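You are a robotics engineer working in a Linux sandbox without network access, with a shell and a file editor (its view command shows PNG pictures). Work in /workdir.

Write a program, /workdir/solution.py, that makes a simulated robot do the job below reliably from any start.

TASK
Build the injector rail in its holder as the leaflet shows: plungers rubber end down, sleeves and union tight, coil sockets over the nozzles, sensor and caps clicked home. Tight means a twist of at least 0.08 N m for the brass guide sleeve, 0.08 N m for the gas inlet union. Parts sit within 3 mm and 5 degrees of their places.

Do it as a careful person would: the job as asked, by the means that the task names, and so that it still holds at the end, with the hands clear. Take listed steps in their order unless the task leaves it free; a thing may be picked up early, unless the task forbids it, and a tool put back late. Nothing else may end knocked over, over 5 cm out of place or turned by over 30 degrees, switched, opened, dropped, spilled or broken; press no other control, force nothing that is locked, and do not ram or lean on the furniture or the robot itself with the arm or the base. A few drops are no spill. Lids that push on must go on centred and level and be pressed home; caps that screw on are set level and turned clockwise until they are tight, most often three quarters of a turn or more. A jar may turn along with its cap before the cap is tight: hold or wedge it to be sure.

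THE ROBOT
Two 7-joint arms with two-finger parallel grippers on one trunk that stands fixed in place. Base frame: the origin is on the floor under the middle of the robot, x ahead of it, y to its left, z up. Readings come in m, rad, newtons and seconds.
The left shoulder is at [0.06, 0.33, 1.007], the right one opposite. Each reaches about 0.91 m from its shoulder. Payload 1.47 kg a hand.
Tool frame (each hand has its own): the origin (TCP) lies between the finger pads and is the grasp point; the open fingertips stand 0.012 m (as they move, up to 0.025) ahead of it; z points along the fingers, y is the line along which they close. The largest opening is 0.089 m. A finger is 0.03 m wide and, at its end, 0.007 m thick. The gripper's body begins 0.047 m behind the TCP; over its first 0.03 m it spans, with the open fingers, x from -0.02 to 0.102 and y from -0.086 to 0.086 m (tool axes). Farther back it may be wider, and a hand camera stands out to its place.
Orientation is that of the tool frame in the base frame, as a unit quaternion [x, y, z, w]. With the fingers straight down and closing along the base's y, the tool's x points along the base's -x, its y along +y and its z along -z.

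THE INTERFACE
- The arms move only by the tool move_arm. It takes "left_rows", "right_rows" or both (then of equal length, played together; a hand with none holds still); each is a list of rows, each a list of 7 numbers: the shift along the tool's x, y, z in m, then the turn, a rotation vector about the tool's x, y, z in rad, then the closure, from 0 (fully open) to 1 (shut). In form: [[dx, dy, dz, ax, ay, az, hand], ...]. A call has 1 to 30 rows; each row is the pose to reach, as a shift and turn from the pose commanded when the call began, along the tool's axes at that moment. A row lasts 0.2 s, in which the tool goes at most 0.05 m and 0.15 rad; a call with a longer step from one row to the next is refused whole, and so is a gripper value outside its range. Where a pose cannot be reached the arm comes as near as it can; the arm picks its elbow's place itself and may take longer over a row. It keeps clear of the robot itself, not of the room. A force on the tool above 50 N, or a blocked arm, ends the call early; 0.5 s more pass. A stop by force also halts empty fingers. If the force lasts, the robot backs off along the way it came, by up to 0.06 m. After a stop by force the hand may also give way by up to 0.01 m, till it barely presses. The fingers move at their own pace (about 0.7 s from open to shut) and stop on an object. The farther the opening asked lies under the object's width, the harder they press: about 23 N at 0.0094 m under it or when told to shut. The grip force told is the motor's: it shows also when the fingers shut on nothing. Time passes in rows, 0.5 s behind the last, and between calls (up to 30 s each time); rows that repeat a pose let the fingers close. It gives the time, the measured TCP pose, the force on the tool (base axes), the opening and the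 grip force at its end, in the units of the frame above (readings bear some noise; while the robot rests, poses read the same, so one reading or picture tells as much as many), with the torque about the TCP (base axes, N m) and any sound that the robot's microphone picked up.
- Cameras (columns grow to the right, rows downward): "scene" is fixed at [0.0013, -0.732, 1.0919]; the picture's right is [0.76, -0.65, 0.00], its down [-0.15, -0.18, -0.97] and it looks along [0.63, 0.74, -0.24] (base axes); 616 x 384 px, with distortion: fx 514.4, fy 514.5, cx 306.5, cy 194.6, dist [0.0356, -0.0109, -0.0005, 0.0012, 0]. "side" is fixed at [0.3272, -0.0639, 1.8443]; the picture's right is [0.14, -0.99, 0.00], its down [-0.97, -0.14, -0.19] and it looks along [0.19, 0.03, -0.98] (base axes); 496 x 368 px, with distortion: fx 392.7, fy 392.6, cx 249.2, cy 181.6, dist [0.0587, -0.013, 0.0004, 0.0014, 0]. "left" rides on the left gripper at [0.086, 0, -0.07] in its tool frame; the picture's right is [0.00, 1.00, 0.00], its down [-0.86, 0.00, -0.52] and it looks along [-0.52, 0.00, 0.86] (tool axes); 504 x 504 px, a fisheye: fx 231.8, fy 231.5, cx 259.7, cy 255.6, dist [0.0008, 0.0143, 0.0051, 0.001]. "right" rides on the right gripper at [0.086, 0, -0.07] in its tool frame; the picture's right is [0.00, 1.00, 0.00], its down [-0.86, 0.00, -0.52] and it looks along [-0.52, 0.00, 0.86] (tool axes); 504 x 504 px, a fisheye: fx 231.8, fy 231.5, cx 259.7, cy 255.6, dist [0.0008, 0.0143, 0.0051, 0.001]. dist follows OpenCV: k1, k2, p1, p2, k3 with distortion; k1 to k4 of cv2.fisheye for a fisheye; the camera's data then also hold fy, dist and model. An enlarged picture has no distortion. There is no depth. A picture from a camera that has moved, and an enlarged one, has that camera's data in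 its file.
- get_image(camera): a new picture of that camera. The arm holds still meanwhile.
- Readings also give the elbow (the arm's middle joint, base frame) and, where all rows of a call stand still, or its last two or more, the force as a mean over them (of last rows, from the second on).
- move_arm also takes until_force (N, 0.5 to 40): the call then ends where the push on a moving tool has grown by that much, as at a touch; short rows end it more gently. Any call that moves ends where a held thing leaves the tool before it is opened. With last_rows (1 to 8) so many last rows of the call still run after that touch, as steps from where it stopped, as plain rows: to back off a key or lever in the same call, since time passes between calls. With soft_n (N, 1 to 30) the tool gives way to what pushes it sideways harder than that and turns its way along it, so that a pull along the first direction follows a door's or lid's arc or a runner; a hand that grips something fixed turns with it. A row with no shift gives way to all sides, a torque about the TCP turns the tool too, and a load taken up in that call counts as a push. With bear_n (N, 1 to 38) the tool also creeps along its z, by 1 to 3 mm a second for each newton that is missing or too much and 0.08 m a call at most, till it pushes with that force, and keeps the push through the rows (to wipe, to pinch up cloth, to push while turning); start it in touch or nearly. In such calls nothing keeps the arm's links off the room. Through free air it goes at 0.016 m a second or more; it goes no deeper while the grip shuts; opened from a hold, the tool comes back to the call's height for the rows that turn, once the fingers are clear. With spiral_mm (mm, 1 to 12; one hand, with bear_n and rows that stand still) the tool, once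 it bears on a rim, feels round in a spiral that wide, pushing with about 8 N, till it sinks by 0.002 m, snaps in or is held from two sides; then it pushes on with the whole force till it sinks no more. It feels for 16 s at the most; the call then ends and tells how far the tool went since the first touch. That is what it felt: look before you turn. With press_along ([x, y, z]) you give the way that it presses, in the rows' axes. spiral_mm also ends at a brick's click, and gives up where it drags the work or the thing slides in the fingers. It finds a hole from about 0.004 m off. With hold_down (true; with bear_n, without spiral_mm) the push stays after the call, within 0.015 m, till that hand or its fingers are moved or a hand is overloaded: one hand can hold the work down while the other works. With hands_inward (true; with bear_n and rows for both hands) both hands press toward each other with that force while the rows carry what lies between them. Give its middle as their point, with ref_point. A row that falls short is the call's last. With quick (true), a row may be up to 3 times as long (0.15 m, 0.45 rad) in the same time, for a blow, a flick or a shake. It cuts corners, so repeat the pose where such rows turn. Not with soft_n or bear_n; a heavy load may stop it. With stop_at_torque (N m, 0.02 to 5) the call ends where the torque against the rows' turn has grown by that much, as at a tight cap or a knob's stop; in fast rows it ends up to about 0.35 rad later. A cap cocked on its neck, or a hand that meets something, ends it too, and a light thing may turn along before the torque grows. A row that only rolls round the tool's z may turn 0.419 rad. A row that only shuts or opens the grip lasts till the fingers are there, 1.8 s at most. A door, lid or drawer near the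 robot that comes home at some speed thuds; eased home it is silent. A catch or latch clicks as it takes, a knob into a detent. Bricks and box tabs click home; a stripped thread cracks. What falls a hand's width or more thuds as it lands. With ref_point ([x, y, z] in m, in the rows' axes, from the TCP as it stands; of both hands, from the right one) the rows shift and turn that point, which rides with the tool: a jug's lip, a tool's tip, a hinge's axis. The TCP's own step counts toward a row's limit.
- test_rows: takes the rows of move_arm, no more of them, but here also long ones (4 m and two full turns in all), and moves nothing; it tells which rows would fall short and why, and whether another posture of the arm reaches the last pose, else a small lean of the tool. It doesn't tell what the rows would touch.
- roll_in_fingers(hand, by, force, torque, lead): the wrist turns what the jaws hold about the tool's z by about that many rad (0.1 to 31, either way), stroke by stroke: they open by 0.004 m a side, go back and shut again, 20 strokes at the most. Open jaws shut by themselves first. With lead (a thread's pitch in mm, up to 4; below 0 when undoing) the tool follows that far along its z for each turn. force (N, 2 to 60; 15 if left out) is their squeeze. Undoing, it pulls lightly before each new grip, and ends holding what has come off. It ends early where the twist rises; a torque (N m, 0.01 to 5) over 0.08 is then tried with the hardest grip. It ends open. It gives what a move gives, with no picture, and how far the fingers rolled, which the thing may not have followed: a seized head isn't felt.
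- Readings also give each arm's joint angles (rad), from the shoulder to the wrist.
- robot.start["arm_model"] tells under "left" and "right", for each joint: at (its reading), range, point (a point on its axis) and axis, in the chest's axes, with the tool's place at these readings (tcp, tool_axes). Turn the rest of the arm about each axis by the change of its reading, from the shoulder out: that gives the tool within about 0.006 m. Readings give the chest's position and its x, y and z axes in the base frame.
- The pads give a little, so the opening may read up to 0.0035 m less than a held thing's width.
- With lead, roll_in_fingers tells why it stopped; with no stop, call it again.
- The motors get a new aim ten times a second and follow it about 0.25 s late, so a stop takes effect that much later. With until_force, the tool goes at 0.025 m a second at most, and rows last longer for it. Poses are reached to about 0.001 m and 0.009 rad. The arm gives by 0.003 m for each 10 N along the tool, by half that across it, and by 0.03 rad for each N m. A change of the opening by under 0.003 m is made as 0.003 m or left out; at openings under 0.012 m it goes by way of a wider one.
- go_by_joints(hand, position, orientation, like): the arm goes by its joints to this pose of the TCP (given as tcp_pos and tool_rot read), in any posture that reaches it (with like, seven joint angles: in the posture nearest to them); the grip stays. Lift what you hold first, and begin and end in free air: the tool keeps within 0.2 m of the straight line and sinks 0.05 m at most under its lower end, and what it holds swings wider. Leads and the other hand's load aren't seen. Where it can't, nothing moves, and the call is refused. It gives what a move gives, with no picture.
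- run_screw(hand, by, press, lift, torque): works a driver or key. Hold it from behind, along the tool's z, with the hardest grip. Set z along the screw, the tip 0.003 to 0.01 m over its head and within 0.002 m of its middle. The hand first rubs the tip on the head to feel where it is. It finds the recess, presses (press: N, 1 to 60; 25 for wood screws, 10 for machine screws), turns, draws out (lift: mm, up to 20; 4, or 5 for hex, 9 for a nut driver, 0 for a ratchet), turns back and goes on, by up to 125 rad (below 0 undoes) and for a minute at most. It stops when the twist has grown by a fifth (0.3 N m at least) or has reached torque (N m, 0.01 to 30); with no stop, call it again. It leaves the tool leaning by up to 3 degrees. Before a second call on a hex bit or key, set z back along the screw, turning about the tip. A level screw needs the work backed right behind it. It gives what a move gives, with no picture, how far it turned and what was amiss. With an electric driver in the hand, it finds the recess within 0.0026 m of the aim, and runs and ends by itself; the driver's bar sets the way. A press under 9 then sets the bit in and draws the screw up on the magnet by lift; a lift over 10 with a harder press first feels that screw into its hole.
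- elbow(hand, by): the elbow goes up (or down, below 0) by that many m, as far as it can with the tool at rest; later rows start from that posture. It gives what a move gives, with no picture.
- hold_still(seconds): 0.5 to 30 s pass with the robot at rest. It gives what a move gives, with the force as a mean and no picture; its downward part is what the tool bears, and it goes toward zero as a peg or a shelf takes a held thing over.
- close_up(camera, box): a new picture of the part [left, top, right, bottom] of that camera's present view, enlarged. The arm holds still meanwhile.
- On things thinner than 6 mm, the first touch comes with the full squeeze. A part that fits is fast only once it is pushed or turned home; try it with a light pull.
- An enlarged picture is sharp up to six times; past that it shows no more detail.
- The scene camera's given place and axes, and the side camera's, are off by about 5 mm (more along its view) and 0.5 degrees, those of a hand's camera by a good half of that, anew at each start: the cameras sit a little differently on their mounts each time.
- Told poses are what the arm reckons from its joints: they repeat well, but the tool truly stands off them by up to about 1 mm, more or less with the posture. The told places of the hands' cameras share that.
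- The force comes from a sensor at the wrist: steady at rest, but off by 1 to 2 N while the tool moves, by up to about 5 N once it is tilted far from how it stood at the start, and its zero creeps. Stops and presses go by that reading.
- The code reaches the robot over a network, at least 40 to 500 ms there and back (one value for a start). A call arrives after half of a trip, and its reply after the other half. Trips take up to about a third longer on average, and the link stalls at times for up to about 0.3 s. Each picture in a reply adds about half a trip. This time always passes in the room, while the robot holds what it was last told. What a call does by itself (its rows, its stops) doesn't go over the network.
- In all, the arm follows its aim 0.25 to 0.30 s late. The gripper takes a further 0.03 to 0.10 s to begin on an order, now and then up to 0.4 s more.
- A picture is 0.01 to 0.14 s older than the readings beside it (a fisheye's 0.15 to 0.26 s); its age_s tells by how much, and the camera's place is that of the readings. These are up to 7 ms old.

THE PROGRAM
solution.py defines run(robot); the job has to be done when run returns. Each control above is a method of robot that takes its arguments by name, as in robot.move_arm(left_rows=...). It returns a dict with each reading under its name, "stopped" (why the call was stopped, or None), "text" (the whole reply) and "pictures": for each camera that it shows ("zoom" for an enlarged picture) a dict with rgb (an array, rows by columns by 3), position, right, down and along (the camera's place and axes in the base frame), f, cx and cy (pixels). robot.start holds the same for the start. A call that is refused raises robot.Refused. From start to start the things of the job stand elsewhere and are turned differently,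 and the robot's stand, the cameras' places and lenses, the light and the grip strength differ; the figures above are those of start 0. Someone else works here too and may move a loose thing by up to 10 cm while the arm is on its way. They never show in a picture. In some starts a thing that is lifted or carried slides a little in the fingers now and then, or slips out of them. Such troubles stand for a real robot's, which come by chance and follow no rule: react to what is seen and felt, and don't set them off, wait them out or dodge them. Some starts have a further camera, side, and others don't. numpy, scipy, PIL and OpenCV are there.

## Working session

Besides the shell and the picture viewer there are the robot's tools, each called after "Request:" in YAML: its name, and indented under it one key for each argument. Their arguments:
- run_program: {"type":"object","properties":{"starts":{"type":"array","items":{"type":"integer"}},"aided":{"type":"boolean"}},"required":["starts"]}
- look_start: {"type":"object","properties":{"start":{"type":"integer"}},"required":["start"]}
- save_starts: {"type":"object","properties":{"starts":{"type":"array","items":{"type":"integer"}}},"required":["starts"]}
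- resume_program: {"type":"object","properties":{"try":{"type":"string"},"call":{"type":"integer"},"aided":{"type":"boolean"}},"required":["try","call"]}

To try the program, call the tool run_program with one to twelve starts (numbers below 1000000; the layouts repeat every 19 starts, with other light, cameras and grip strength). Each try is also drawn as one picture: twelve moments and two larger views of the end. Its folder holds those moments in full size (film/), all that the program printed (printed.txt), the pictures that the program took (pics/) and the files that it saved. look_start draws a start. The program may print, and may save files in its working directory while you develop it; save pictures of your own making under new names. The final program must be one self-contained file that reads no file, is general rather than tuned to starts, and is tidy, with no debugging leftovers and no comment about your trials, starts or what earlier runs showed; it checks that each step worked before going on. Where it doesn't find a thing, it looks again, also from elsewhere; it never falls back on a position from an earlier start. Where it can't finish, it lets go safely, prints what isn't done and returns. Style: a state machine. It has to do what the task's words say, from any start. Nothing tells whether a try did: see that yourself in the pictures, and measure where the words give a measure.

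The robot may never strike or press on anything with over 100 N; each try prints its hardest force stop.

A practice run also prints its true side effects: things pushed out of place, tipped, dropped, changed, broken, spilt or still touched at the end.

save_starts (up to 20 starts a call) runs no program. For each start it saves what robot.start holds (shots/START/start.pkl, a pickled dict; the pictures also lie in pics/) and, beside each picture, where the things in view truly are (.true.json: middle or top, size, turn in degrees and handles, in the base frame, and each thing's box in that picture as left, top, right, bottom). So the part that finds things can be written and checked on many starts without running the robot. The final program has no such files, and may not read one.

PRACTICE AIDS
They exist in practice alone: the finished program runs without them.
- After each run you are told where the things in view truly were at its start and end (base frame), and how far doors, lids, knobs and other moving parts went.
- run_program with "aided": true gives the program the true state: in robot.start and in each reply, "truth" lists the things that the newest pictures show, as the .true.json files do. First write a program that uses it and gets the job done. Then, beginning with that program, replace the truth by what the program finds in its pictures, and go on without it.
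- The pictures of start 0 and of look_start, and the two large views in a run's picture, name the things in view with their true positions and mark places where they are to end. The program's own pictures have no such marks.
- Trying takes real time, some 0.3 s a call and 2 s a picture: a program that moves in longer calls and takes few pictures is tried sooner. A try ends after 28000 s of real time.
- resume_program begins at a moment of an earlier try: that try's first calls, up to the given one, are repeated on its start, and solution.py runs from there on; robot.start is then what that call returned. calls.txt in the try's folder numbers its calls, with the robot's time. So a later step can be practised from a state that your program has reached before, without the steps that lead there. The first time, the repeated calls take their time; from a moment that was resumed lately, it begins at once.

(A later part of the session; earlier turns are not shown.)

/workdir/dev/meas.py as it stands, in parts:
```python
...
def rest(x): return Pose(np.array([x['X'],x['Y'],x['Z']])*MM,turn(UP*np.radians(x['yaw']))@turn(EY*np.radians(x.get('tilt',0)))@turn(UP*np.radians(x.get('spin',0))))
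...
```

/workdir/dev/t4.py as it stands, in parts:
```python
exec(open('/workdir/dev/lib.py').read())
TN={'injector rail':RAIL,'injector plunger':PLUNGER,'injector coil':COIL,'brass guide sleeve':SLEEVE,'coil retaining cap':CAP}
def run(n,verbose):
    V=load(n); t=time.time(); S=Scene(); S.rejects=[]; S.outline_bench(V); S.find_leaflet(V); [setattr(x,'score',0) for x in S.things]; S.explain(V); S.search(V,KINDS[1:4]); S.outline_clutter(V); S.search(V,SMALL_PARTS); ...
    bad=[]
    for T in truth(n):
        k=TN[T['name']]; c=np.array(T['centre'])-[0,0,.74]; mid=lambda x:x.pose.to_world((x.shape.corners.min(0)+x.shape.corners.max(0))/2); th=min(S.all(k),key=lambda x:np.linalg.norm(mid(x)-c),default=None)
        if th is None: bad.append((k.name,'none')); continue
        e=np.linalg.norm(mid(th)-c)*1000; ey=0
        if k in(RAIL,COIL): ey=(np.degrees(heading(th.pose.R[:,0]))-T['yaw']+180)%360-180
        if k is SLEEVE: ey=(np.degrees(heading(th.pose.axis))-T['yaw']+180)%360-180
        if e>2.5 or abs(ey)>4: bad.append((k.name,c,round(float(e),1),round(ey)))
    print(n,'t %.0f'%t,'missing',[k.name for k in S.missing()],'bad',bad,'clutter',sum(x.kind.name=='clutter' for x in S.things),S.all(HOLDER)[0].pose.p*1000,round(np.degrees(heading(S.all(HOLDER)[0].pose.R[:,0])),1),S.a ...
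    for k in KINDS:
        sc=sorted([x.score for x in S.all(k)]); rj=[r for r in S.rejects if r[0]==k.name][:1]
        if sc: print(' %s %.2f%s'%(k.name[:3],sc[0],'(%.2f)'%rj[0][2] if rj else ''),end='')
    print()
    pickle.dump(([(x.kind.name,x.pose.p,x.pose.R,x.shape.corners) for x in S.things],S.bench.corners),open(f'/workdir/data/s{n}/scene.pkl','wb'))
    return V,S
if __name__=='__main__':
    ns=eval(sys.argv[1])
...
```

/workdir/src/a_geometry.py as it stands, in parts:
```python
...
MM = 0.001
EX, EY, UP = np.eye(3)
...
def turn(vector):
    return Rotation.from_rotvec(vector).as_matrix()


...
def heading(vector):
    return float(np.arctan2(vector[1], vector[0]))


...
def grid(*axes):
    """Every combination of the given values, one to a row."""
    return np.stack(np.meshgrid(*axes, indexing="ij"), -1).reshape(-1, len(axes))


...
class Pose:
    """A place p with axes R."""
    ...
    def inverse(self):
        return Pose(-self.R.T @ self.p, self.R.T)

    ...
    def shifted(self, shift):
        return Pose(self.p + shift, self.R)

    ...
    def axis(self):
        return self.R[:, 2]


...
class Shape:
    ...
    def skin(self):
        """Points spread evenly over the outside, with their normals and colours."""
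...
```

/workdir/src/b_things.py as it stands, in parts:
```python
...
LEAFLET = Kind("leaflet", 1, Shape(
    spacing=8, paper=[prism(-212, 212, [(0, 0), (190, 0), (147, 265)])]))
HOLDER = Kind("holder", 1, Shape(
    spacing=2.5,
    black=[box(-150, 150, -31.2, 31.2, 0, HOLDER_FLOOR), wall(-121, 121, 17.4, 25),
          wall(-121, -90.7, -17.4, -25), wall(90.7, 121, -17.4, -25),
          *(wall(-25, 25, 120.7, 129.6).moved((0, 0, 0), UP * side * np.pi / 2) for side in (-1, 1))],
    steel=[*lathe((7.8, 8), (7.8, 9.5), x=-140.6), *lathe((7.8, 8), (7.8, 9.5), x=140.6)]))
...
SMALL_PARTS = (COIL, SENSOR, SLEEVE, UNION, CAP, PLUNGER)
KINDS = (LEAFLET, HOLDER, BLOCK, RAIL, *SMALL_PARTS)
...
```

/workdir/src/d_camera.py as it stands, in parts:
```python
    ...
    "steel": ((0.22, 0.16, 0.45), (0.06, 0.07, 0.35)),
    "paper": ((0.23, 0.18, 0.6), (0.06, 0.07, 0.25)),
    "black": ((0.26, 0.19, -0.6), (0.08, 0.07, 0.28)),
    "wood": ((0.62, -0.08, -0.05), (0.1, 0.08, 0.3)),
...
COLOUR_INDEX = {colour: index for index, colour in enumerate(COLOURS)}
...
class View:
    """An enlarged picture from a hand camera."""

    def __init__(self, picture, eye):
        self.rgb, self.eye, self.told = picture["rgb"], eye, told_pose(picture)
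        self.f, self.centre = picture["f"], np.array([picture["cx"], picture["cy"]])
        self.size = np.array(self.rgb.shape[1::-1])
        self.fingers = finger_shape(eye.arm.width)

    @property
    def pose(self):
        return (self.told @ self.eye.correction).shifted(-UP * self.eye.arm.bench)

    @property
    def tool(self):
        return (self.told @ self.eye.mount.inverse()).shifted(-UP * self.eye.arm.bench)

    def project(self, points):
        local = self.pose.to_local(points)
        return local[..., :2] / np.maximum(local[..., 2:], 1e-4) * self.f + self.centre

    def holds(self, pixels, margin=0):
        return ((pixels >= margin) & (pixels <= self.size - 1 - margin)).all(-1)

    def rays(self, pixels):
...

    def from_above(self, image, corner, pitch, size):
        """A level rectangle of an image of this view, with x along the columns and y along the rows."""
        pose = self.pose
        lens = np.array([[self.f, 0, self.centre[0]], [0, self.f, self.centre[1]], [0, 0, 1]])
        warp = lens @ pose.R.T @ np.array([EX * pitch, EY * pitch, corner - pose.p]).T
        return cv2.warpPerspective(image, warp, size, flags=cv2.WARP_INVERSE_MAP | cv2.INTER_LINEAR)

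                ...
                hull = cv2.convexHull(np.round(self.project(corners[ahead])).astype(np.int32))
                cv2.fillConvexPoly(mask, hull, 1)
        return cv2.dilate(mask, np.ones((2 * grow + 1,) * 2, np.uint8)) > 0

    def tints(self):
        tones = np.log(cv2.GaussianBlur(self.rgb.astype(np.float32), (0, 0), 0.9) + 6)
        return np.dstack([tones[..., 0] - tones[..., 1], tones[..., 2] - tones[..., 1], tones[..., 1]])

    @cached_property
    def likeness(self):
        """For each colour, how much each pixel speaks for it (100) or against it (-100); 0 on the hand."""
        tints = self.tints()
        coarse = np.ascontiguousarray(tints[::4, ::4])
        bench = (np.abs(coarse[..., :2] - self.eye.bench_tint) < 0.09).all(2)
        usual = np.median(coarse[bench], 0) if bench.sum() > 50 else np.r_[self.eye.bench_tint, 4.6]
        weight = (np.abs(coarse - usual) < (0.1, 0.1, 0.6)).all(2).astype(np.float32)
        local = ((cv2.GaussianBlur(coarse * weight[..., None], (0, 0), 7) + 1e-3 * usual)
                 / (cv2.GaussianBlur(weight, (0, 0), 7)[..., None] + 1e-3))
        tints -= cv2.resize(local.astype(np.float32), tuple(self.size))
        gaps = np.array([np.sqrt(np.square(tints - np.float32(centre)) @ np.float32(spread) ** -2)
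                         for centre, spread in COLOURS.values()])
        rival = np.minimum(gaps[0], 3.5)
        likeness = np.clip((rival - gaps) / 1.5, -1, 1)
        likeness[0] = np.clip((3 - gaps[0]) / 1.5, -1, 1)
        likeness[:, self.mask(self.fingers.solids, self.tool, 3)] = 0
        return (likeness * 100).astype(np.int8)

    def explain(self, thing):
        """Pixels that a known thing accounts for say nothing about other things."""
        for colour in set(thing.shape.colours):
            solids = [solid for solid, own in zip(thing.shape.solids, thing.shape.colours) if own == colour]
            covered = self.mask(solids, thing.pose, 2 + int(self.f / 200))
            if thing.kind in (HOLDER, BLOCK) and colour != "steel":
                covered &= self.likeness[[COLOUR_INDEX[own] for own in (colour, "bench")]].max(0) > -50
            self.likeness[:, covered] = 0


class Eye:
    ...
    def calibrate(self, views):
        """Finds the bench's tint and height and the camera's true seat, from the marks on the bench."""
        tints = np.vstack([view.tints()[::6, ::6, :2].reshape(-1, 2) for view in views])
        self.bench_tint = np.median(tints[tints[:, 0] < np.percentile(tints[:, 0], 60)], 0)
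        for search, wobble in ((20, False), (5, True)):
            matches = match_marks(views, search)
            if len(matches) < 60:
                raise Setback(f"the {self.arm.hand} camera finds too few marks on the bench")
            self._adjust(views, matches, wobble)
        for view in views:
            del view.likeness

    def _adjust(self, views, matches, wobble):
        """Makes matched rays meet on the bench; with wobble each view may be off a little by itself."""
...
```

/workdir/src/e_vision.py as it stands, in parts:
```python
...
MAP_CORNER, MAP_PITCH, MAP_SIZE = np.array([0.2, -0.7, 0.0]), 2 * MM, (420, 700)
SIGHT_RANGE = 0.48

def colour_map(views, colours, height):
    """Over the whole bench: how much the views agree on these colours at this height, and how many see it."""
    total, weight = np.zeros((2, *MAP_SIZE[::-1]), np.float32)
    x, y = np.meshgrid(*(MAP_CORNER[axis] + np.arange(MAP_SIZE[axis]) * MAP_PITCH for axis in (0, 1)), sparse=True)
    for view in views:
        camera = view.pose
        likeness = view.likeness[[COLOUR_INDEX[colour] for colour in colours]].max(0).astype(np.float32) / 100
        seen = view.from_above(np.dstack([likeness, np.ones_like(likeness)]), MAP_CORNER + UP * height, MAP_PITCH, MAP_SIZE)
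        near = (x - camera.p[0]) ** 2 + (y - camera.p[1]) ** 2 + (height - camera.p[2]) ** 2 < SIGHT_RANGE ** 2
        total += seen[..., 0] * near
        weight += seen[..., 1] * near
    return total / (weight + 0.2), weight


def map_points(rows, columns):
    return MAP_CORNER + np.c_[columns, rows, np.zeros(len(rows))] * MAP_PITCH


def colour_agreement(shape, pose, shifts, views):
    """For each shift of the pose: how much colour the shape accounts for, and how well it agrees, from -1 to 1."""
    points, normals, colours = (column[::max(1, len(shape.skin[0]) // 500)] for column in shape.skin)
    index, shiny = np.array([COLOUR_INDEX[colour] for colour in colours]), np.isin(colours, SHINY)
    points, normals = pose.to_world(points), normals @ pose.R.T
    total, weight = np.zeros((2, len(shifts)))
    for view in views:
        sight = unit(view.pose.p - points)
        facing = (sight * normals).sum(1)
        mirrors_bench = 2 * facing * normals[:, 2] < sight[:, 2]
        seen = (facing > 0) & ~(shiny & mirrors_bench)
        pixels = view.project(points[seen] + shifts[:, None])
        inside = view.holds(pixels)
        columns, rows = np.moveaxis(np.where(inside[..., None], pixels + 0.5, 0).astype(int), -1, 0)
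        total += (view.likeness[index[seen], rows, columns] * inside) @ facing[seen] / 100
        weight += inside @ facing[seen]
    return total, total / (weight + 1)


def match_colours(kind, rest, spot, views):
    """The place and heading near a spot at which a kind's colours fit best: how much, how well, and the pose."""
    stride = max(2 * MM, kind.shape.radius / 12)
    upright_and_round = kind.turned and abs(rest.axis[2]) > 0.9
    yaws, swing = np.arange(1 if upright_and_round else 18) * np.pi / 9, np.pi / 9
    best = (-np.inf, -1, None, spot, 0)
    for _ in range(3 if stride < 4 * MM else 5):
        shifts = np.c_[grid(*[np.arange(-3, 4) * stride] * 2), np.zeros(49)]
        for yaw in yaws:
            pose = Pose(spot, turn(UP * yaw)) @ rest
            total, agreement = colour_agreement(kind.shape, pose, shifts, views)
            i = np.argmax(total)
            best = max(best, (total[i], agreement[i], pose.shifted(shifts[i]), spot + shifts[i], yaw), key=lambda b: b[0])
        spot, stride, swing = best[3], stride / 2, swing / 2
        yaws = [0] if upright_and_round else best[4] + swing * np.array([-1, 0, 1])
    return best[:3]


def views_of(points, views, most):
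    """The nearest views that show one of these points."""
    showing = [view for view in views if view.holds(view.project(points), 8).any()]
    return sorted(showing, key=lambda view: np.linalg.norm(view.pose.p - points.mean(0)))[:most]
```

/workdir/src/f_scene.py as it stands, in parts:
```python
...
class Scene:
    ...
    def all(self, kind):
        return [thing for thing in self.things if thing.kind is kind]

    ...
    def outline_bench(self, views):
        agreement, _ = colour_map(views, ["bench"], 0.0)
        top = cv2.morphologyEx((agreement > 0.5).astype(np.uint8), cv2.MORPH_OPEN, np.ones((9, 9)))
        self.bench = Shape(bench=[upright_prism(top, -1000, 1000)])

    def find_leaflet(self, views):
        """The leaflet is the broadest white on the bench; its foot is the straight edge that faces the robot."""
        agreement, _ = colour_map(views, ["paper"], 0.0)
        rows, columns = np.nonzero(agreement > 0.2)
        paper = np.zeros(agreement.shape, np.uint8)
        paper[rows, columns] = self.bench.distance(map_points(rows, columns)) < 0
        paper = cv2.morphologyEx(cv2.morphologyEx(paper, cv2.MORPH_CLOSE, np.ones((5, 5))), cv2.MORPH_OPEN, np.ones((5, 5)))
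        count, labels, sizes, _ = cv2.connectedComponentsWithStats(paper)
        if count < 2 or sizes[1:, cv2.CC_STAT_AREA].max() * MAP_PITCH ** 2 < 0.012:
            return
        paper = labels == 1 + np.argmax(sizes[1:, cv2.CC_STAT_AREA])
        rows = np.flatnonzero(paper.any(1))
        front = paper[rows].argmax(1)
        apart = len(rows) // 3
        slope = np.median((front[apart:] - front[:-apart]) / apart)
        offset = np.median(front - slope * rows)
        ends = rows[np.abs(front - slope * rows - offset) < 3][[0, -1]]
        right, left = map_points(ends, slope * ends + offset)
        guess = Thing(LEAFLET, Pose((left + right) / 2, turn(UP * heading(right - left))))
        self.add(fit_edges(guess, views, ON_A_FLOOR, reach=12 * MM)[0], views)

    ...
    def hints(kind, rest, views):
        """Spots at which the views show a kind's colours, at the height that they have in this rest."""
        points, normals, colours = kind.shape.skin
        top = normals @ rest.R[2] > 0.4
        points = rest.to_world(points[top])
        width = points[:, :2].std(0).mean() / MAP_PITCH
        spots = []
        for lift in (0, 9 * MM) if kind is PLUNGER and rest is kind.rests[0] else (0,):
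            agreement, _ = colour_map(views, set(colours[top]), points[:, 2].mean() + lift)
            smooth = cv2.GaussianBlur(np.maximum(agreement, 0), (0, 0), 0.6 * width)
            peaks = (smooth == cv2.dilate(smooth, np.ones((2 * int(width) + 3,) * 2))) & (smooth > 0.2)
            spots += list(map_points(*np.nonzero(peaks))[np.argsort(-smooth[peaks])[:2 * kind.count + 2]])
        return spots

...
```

View /workdir/pics/t.png

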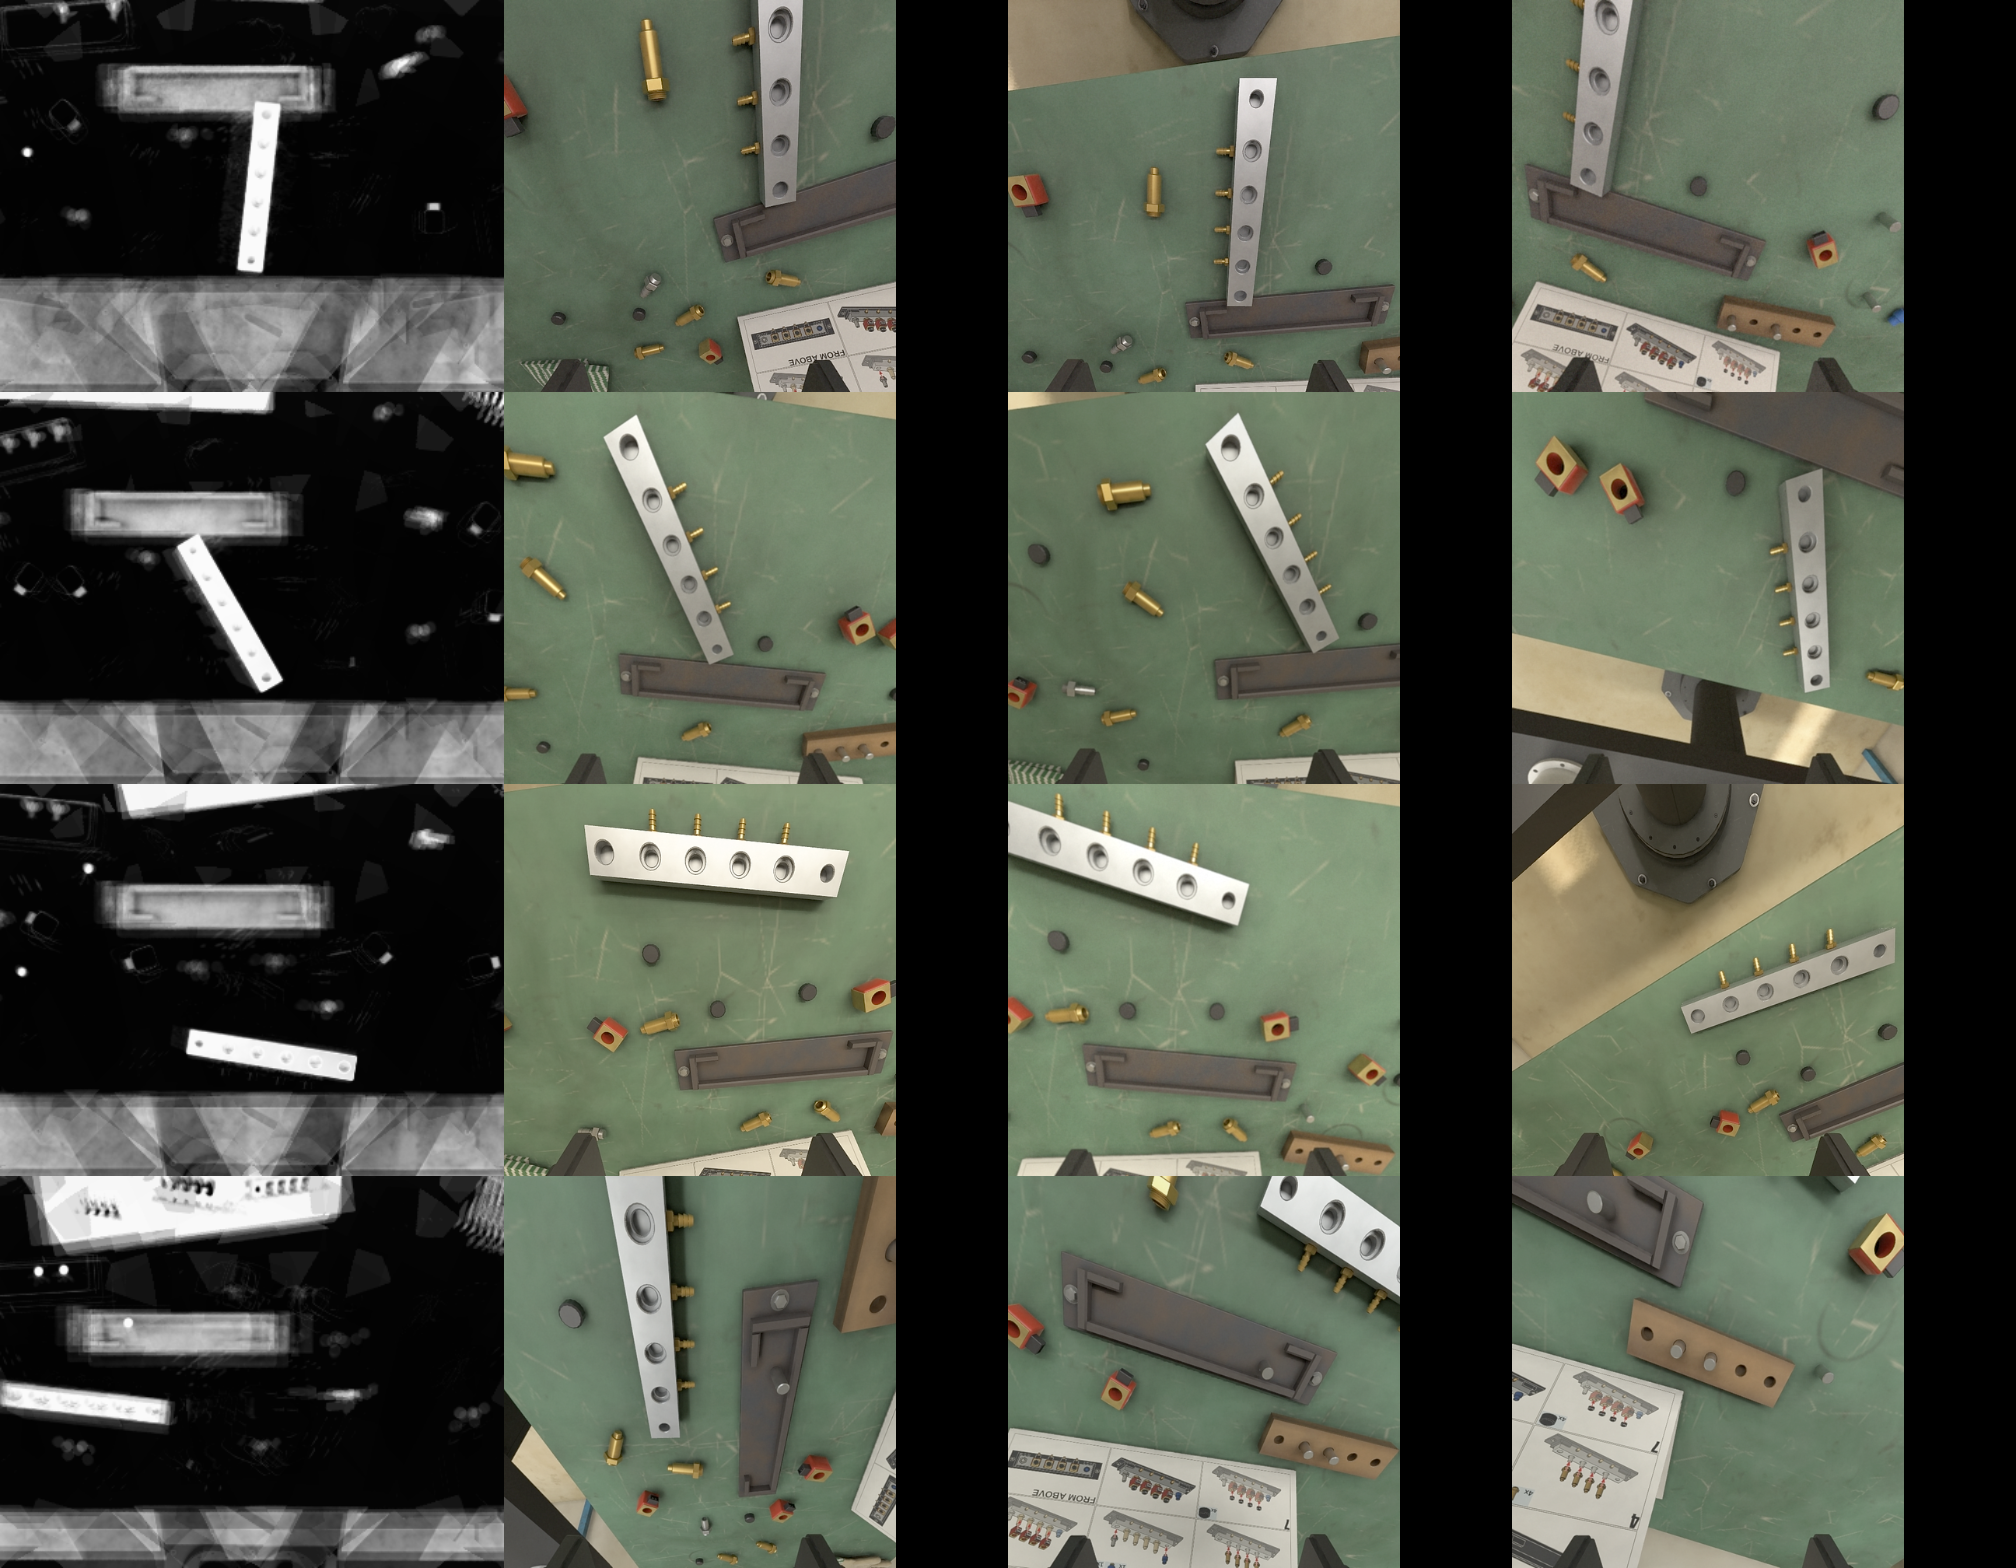

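```bash
cd /workdir && python3 - <<'EOF'
s=open('src/d_camera.py').read()
s=s.replace('''    "paper": ((0.23, 0.18, 0.6), (0.06, 0.07, 0.25)),\n''','')
s=s.replace('''        rival = np.minimum(gaps[0], 3.5)
''','''        rival = np.minimum(np.minimum(gaps[0], 3.5), gaps.min(0) + 1.5)
''')
s=s.replace('''                covered &= self.likeness[[COLOUR_INDEX[own] for own in (colour, "bench")]].max(0) > -50
''','''                covered &= self.likeness[COLOUR_INDEX[colour]] + 40 > self.likeness[1:].max(0)
''')
open('src/d_camera.py','w').write(s)
s=open('src/b_things.py').read().replace('paper=','steel=')
open('src/b_things.py','w').write(s)
s=open('src/f_scene.py').read().replace('paper=[','steel=[').replace('["paper"]','["steel"]')
s=s.replace('''            spots += list(map_points(*np.nonzero(peaks))[np.argsort(-smooth[peaks])[:2 * kind.count + 2]])
''','''            coloured = map_points(*np.nonzero(agreement > 0.5))
            for spot in map_points(*np.nonzero(peaks))[np.argsort(-smooth[peaks])[:2 * kind.count + 2]]:
                for _ in range(0 if kind in SMALL_PARTS else 4):
                    spot = np.vstack([spot, coloured[np.linalg.norm(coloured - spot, axis=1) < kind.shape.radius]]).mean(0)
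                if all(np.linalg.norm(spot - other) > 5 * MM for other in spots):
                    spots.append(spot)
''')
open('src/f_scene.py','w').write(s)
s=open('dev/t4.py').read()
s=s.replace(",'clutter',sum(x.kind.name=='clutter' for x in S.things),S.all(HOLDER)[0].pose.p*1000,round(np.degrees(heading(S.all(HOLDER)[0].pose.R[:,0])),1),S.all(LEAFLET)[0].pose.p)",",end='')").replace("'missing',","").replace("'bad',","").replace("for k in KINDS:\n        sc","for k in KINDS[1:]:\n        sc")
open('dev/t4.py','w').write(s)
EOF
python3 dev/t4.py "range(0,19,2)" > /tmp/a.txt & python3 dev/t4.py "range(1,19,2)"; wait; cat /tmp/a.txt; python3 -m cProfile -s tottime dev/t4.py "[1]" | head -22 | cut -c1-150
```

```text
1 t 25 ['sleeve', 'plunger'] [('plunger', array([0.68, 0.3 , 0.03]), 169.8, 0), ('plunger', array([0.68, 0.26, 0.03]), 136.2, 0), ('plunger', array([0.68, 0.23, 0.03]), 103.7, 0), ('sleeve', array([ 0.69, -0.2 ,  0.01]), 128.9, 23)] hol 0.50 blo 0.65 rai 0.72 coi 0.44 sen 0.61 sle 0.52 uni 0.47 cap 0.40 plu 0.56
3 t 28 ['plunger'] [('plunger', array([0.77, 0.27, 0.03]), 141.2, 0), ('plunger', array([0.78, 0.2 , 0.03]), 204.9, 0), ('sleeve', array([ 0.77, -0.02,  0.01]), 2.7, 1)] hol 0.45 blo 0.54 rai 0.69 coi 0.43 sen 0.48 sle 0.53 uni 0.51 cap 0.52 plu 0.52
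5 t 35 [] [('rail', array([0.48, 0.04, 0.02]), 42.2, 0)] hol 0.53 blo 0.64 rai 0.44 coi 0.47 sen 0.51 sle 0.52(0.11) uni 0.50(0.20) cap 0.46 plu 0.37(0.27)
7 t 27 ['plunger'] [('plunger', array([0.72, 0.28, 0.03]), 152.6, 0), ('plunger', array([0.73, 0.24, 0.03]), 187.0, 0), ('coil', array([ 0.7 , -0.01,  0.02]), 12.3, -2)] hol 0.49 blo 0.58 rai 0.61 coi 0.25 sen 0.55 sle 0.60 uni 0.52 cap 0.47 plu 0.43
9 t 28 ['sensor'] [('rail', array([0.48, 0.12, 0.02]), 23.9, 0), ('plunger', array([0.72, 0.38, 0.03]), 178.9, 0), ('plunger', array([0.72, 0.34, 0.03]), 147.3, 0), ('plunger', array([0.72, 0.31, 0.03]), 118.1, 0)] hol 0.59 blo 0.60 rai 0.40 coi 0.45 sle 0.54 uni 0.47(0.20) cap 0.52(0.21) plu 0.06
11 t 22 ['cap', 'plunger'] [('plunger', array([0.73, 0.38, 0.03]), 69.2, 0), ('cap', array([0.62, 0.22, 0.01]), 326.6, 0)] hol 0.53 blo 0.61 rai 0.75 coi 0.38 sen 0.33 sle 0.43 uni 0.30 cap 0.26 plu 0.48
13 t 22 ['union'] [('coil', array([ 0.77, -0.05,  0.02]), 2.8, 0)] hol 0.42 blo 0.65 rai 0.62 coi 0.35 sen 0.62 sle 0.51(0.09) cap 0.35 plu 0.51
15 t 23 ['sensor', 'cap', 'plunger'] [('plunger', array([0.64, 0.32, 0.03]), 146.7, 0), ('plunger', array([0.64, 0.28, 0.03]), 113.1, 0)] hol 0.51 blo 0.58 rai 0.62 coi 0.41 sle 0.53 uni 0.54 cap 0.42 plu 0.50
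17 t 27 [] [] hol 0.54 blo 0.60 rai 0.70 coi 0.45 sen 0.57 sle 0.53(0.11) uni 0.46 cap 0.42 plu 0.56
0 t 28 ['cap', 'plunger'] [('plunger', array([0.75, 0.32, 0.03]), 137.9, 0), ('plunger', array([0.75, 0.29, 0.03]), 114.9, 0)] hol 0.59 blo 0.62 rai 0.66 coi 0.44 sen 0.59 sle 0.47 uni 0.43(0.00) cap 0.50 plu 0.48
2 t 29 ['plunger'] [('plunger', array([0.58, 0.39, 0.03]), 154.4, 0), ('plunger', array([0.58, 0.36, 0.03]), 132.9, 0), ('plunger', array([0.58, 0.32, 0.03]), 117.7, 0), ('coil', array([0.65, 0.05, 0.02]), 10.6, 0)] hol 0.55 blo 0.67 rai 0.61 coi 0.25 sen 0.54 sle 0.53 uni 0.34 cap 0.38 plu 0.57
4 t 31 ['coil', 'plunger'] [('coil', array([0.63, 0.01, 0.02]), 319.2, -128), ('plunger', array([0.7 , 0.09, 0.03]), 116.0, 0), ('cap', array([ 0.77, -0.05,  0.01]), 3.6, 0)] hol 0.60 blo 0.71 rai 0.73 coi 0.50 sen 0.49 sle 0.59(0.09) uni 0.12 cap 0.49 plu 0.66
6 t 26 ['plunger'] [('plunger', array([0.66, 0.3 , 0.03]), 129.7, 0), ('plunger', array([0.66, 0.27, 0.03]), 165.0, 0), ('plunger', array([0.59, 0.17, 0.03]), 255.4, 0)] hol 0.60 blo 0.70 rai 0.73 coi 0.43 sen 0.66 sle 0.50 uni 0.44 cap 0.44 plu 0.55
8 t 25 ['sensor'] [('plunger', array([0.69, 0.25, 0.03]), 366.1, 0), ('plunger', array([0.68, 0.22, 0.03]), 331.0, 0), ('plunger', array([0.67, 0.18, 0.03]), 297.7, 0), ('coil', array([ 0.74, -0.02,  0.02]), 2.6, 0)] hol 0.58 blo 0.59 rai 0.73 coi 0.43 sle 0.59 uni 0.57(0.00) cap 0.42 plu 0.00
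10 t 24 ['plunger'] [('plunger', array([0.72, 0.18, 0.03]), 91.4, 0), ('plunger', array([0.72, 0.14, 0.03]), 117.5, 0)] hol 0.52 blo 0.67 rai 0.54 coi 0.42 sen 0.62 sle 0.36(0.12) uni 0.37(0.17) cap 0.40 plu 0.54
12 t 20 ['coil', 'plunger'] [('coil', array([0.75, 0.33, 0.02]), 255.1, -160), ('plunger', array([0.69, 0.33, 0.03]), 117.1, 0), ('plunger', array([0.69, 0.29, 0.03]), 123.5, 0), ('plunger', array([0.69, 0.26, 0.03]), 139.2, 0), ('coil', array([ 0.68, -0.05,  0.02]), 100.3, -117)] hol 0.46 blo 0.61 rai 0.59 coi 0.36 sen 0.61 sle 0.47 uni 0.47 cap 0.46 plu 0.46
14 t 23 ['plunger'] [('plunger', array([0.58, 0.19, 0.02]), 110.1, 0)] hol 0.59 blo 0.74 rai 0.70 coi 0.52 sen 0.09 sle 0.59 uni 0.48 cap 0.44 plu 0.57
16 t 24 ['plunger'] [('plunger', array([0.82, 0.29, 0.01]), 216.4, 0), ('plunger', array([0.76, 0.21, 0.03]), 121.5, 0), ('plunger', array([0.76, 0.17, 0.03]), 96.9, 0), ('sleeve', array([ 0.67, -0.45,  0.01]), 1.6, -5)] hol 0.47 blo 0.56 rai 0.69 coi 0.34 sen 0.53 sle 0.40 uni 0.46(0.17) cap 0.33 plu 0.06
18 t 24 ['plunger'] [('plunger', array([0.76, 0.31, 0.03]), 116.3, 0), ('plunger', array([0.76, 0.28, 0.03]), 91.6, 0)] hol 0.55 blo 0.55 rai 0.65 coi 0.49 sen 0.44 sle 0.52(0.11) uni 0.46 cap 0.46 plu 0.48
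1 t 22 ['sleeve', 'plunger'] [('plunger', array([0.68, 0.3 , 0.03]), 169.8, 0), ('plunger', array([0.68, 0.26, 0.03]), 136.2, 0), ('plunger', array([0
         2948619 function calls (2931534 primitive calls) in 25.171 seconds

   Ordered by: internal time

   ncalls  tottime  percall  cumtime  percall filename:lineno(function)
     1741    3.601    0.002    9.633    0.006 e_vision.py:107(colour_agreement)
      572    2.885    0.005    2.885    0.005 {warpPerspective}
   124547    2.731    0.000    2.731    0.000 {method 'reduce' of 'numpy.ufunc' objects}
    19680    1.741    0.000    2.941    0.000 d_camera.py:41(project)
       22    1.443    0.066    5.971    0.271 e_vision.py:89(colour_map)
       36    1.341    0.037    1.341    0.037 {method 'encode' of 'ImagingEncoder' objects}
    37054    0.999    0.000    1.005    0.000 a_geometry.py:72(to_local)
       26    0.775    0.030    1.176    0.045 d_camera.py:79(likeness)
     2312    0.684    0.000    0.684    0.000 e_vision.py:59(support)
    14207    0.673    0.000    2.123    0.000 d_camera.py:45(holds)
     4194    0.563    0.000    1.075    0.000 a_geometry.py:202(hides)
     1083    0.494    0.000    3.363    0.003 e_vision.py:5(edge_marks)
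     9305    0.484    0.000    0.484    0.000 {method 'reduceat' of 'numpy.ufunc' objects}
        8    0.340    0.043    1.056    0.132 <string>:24(draw)
    84551    0.289    0.000    0.289    0.000 {method 'astype' of 'numpy.ndarray' objects}
     3051    0.277    0.000    0.277    0.000 {remap}
```

```bash
cd /workdir && python3 - <<'EOF'
s=open('src/d_camera.py').read()
s=s.replace("self.likeness[COLOUR_INDEX[colour]] + 40 > self.likeness[1:].max(0)","self.likeness[1:].max(0) <= np.maximum(self.likeness[COLOUR_INDEX[colour]], 30)")
s=s.replace('''    @property
    def pose(self):
        return (self.told @ self.eye.correction).shifted(-UP * self.eye.arm.bench)

    @property
    def tool(self):
        return (self.told @ self.eye.mount.inverse()).shifted(-UP * self.eye.arm.bench)
''','''    @cached_property
    def pose(self):
        return (self.told @ self.eye.correction).shifted(-UP * self.eye.arm.bench)

    @cached_property
    def tool(self):
        return (self.told @ self.eye.mount.inverse()).shifted(-UP * self.eye.arm.bench)

    def forget(self, *names):
        for name in names:
            vars(self).pop(name, None)
''')
s=s.replace('''            self._adjust(views, matches, wobble)
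        for view in views:
            del view.likeness
''','''            self._adjust(views, matches, wobble)
            for view in views:
                view.forget("pose", "tool", *["likeness"] * wobble)
''')
s=s.replace("return ((pixels >= margin) & (pixels <= self.size - 1 - margin)).all(-1)","inside = (pixels >= margin) & (pixels <= self.size - 1 - margin)\n        return inside[..., 0] & inside[..., 1]")
open('src/d_camera.py','w').write(s)
s=open('src/e_vision.py').read()
a=s.index('def colour_map'); b=s.index('def map_points')
s=s[:a]+'''def colour_map(views, colours, height):
    """How much the views agree on these colours at this height, over the whole bench."""
    total, weight = np.zeros((2, *MAP_SIZE[::-1]), np.float32)
    for view in views:
        likeness = view.likeness[[COLOUR_INDEX[colour] for colour in colours]].max(0)
        seen = view.from_above((likeness.astype(np.int16) + 150).astype(np.uint8), MAP_CORNER + UP * height,
                               MAP_PITCH, MAP_SIZE, cv2.INTER_NEAREST)
        reach = np.sqrt(max(SIGHT_RANGE ** 2 - (view.pose.p[2] - height) ** 2, 0))
        below = np.round((view.pose.p - MAP_CORNER)[:2] / MAP_PITCH).astype(int)
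        near = cv2.circle(np.zeros_like(seen), below.tolist(), int(reach / MAP_PITCH), 1, -1) * (seen > 0)
        total += (seen - np.float32(150)) * near
        weight += near
    return total / (weight + 0.2) / 100


'''+s[b:]
a=s.index('def match_colours'); b=s.index('def views_of')
s=s[:a]+'''def match_colours(kind, rest, spot, views):
    """The place and heading near a spot at which a kind's colours fit best: how much, how well, and the pose."""
    stride, swing = max(3 * MM, kind.shape.radius / 12), np.pi / 9
    spins = not (kind.turned and abs(rest.axis[2]) > 0.9)
    best, yaws = (-np.inf,), np.arange(18 if spins else 1) * swing
    while stride > MM:
        shifts, before = np.c_[grid(*[np.arange(-2, 3) * stride] * 2), np.zeros(25)], best[0]
        for yaw in yaws:
            pose = Pose(spot, turn(UP * yaw)) @ rest
            total, agreement = colour_agreement(kind.shape, pose, shifts, views)
            i = np.argmax(total)
            if total[i] > best[0] + 1e-6:
                best = total[i], agreement[i], pose.shifted(shifts[i]), spot + shifts[i], yaw
        if best[0] < before + 0.02 * abs(best[0]) + 1:
            stride, swing = stride / 2, swing / 2
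        spot, yaws = best[3], best[4] + swing / 2 * np.array([-1, 0, 1] if spins else [0])
    return best[:3]


'''+s[b:]
s=s.replace("len(shape.skin[0]) // 500","len(shape.skin[0]) // 400")
open('src/e_vision.py','w').write(s)
s=open('src/d_camera.py').read()
s=s.replace("def from_above(self, image, corner, pitch, size):","def from_above(self, image, corner, pitch, size, blend=cv2.INTER_LINEAR):").replace("cv2.WARP_INVERSE_MAP | cv2.INTER_LINEAR","cv2.WARP_INVERSE_MAP | blend")
open('src/d_camera.py','w').write(s)
s=open('src/f_scene.py').read().replace("agreement, _ = colour_map","agreement = colour_map")
open('src/f_scene.py','w').write(s)
s=open('dev/lib.py').read()
s=s.replace("    return V\n","    for v in V: v.forget('pose','tool')\n    return V\n")
open('dev/lib.py','w').write(s)
EOF
python3 dev/t4.py "range(0,19,2)" > /tmp/a.txt & python3 dev/t4.py "range(1,19,2)"; wait; cat /tmp/a.txt
```

```text
1 t 18 [] [] hol 0.50 blo 0.63 rai 0.72 coi 0.44 sen 0.61 sle 0.52 uni 0.47(0.11) cap 0.40 plu 0.56
3 t 15 [] [('sleeve', array([ 0.77, -0.02,  0.01]), 2.7, 1)] hol 0.45 blo 0.54 rai 0.69 coi 0.43 sen 0.47 sle 0.53 uni 0.51(0.14) cap 0.52 plu 0.51(0.28)
5 t 13 [] [] hol 0.54 blo 0.62 rai 0.70 coi 0.47 sen 0.51 sle 0.52 uni 0.50(0.12) cap 0.49 plu 0.37(0.09)
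7 t 15 [] [] hol 0.49 blo 0.58 rai 0.61 coi 0.43 sen 0.55 sle 0.60 uni 0.52(0.07) cap 0.47 plu 0.43(0.08)
9 t 17 [] [] hol 0.59 blo 0.61 rai 0.72 coi 0.45 sen 0.44 sle 0.54 uni 0.47(0.20) cap 0.53 plu 0.53(0.09)
11 t 17 [] [] hol 0.54 blo 0.61 rai 0.74 coi 0.38 sen 0.33(0.19) sle 0.43 uni 0.30(0.11) cap 0.26 plu 0.50(0.12)
13 t 18 [] [('coil', array([ 0.77, -0.05,  0.02]), 2.8, 0)] hol 0.43 blo 0.66 rai 0.62 coi 0.34 sen 0.62 sle 0.51 uni 0.38(0.07) cap 0.35 plu 0.51
15 t 18 [] [] hol 0.51 blo 0.58 rai 0.61 coi 0.41 sen 0.47 sle 0.53 uni 0.54(0.07) cap 0.42 plu 0.49
17 t 19 [] [] hol 0.54 blo 0.59 rai 0.70 coi 0.45 sen 0.57 sle 0.53 uni 0.46(0.11) cap 0.42 plu 0.60(0.06)
0 t 14 [] [] hol 0.60 blo 0.62 rai 0.66 coi 0.44 sen 0.59 sle 0.47 uni 0.43(0.09) cap 0.46 plu 0.48(0.19)
2 t 14 [] [] hol 0.55 blo 0.68 rai 0.61 coi 0.39 sen 0.54 sle 0.53 uni 0.34(0.10) cap 0.38 plu 0.57
4 t 12 [] [('cap', array([ 0.77, -0.05,  0.01]), 3.6, 0)] hol 0.61 blo 0.70 rai 0.74 coi 0.47 sen 0.49 sle 0.59 uni 0.52(0.00) cap 0.49 plu 0.54
6 t 13 [] [] hol 0.59 blo 0.69 rai 0.73 coi 0.43 sen 0.66 sle 0.50 uni 0.44(0.12) cap 0.44 plu 0.56
8 t 19 [] [('coil', array([ 0.74, -0.02,  0.02]), 2.6, 0)] hol 0.59 blo 0.58 rai 0.74 coi 0.43 sen 0.58 sle 0.59 uni 0.57(0.12) cap 0.42(0.10) plu 0.49(0.22)
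10 t 26 [] [] hol 0.53 blo 0.68 rai 0.55 coi 0.42 sen 0.62 sle 0.36(0.07) uni 0.29(0.14) cap 0.40(0.09) plu 0.54(0.22)
12 t 16 [] [] hol 0.47 blo 0.61 rai 0.59 coi 0.36 sen 0.61 sle 0.47 uni 0.47(0.13) cap 0.46 plu 0.46
14 t 20 [] [] hol 0.59 blo 0.74 rai 0.72 coi 0.52 sen 0.62 sle 0.60 uni 0.47(0.06) cap 0.44(0.06) plu 0.58(0.10)
16 t 19 [] [('sleeve', array([ 0.67, -0.45,  0.01]), 1.6, -5)] hol 0.48 blo 0.55 rai 0.69 coi 0.43 sen 0.53 sle 0.40 uni 0.40(0.15) cap 0.48 plu 0.42(0.13)
18 t 19 [] [] hol 0.55 blo 0.55 rai 0.64 coi 0.49 sen 0.44 sle 0.52 uni 0.46(0.09) cap 0.47 plu 0.48(0.08)
```

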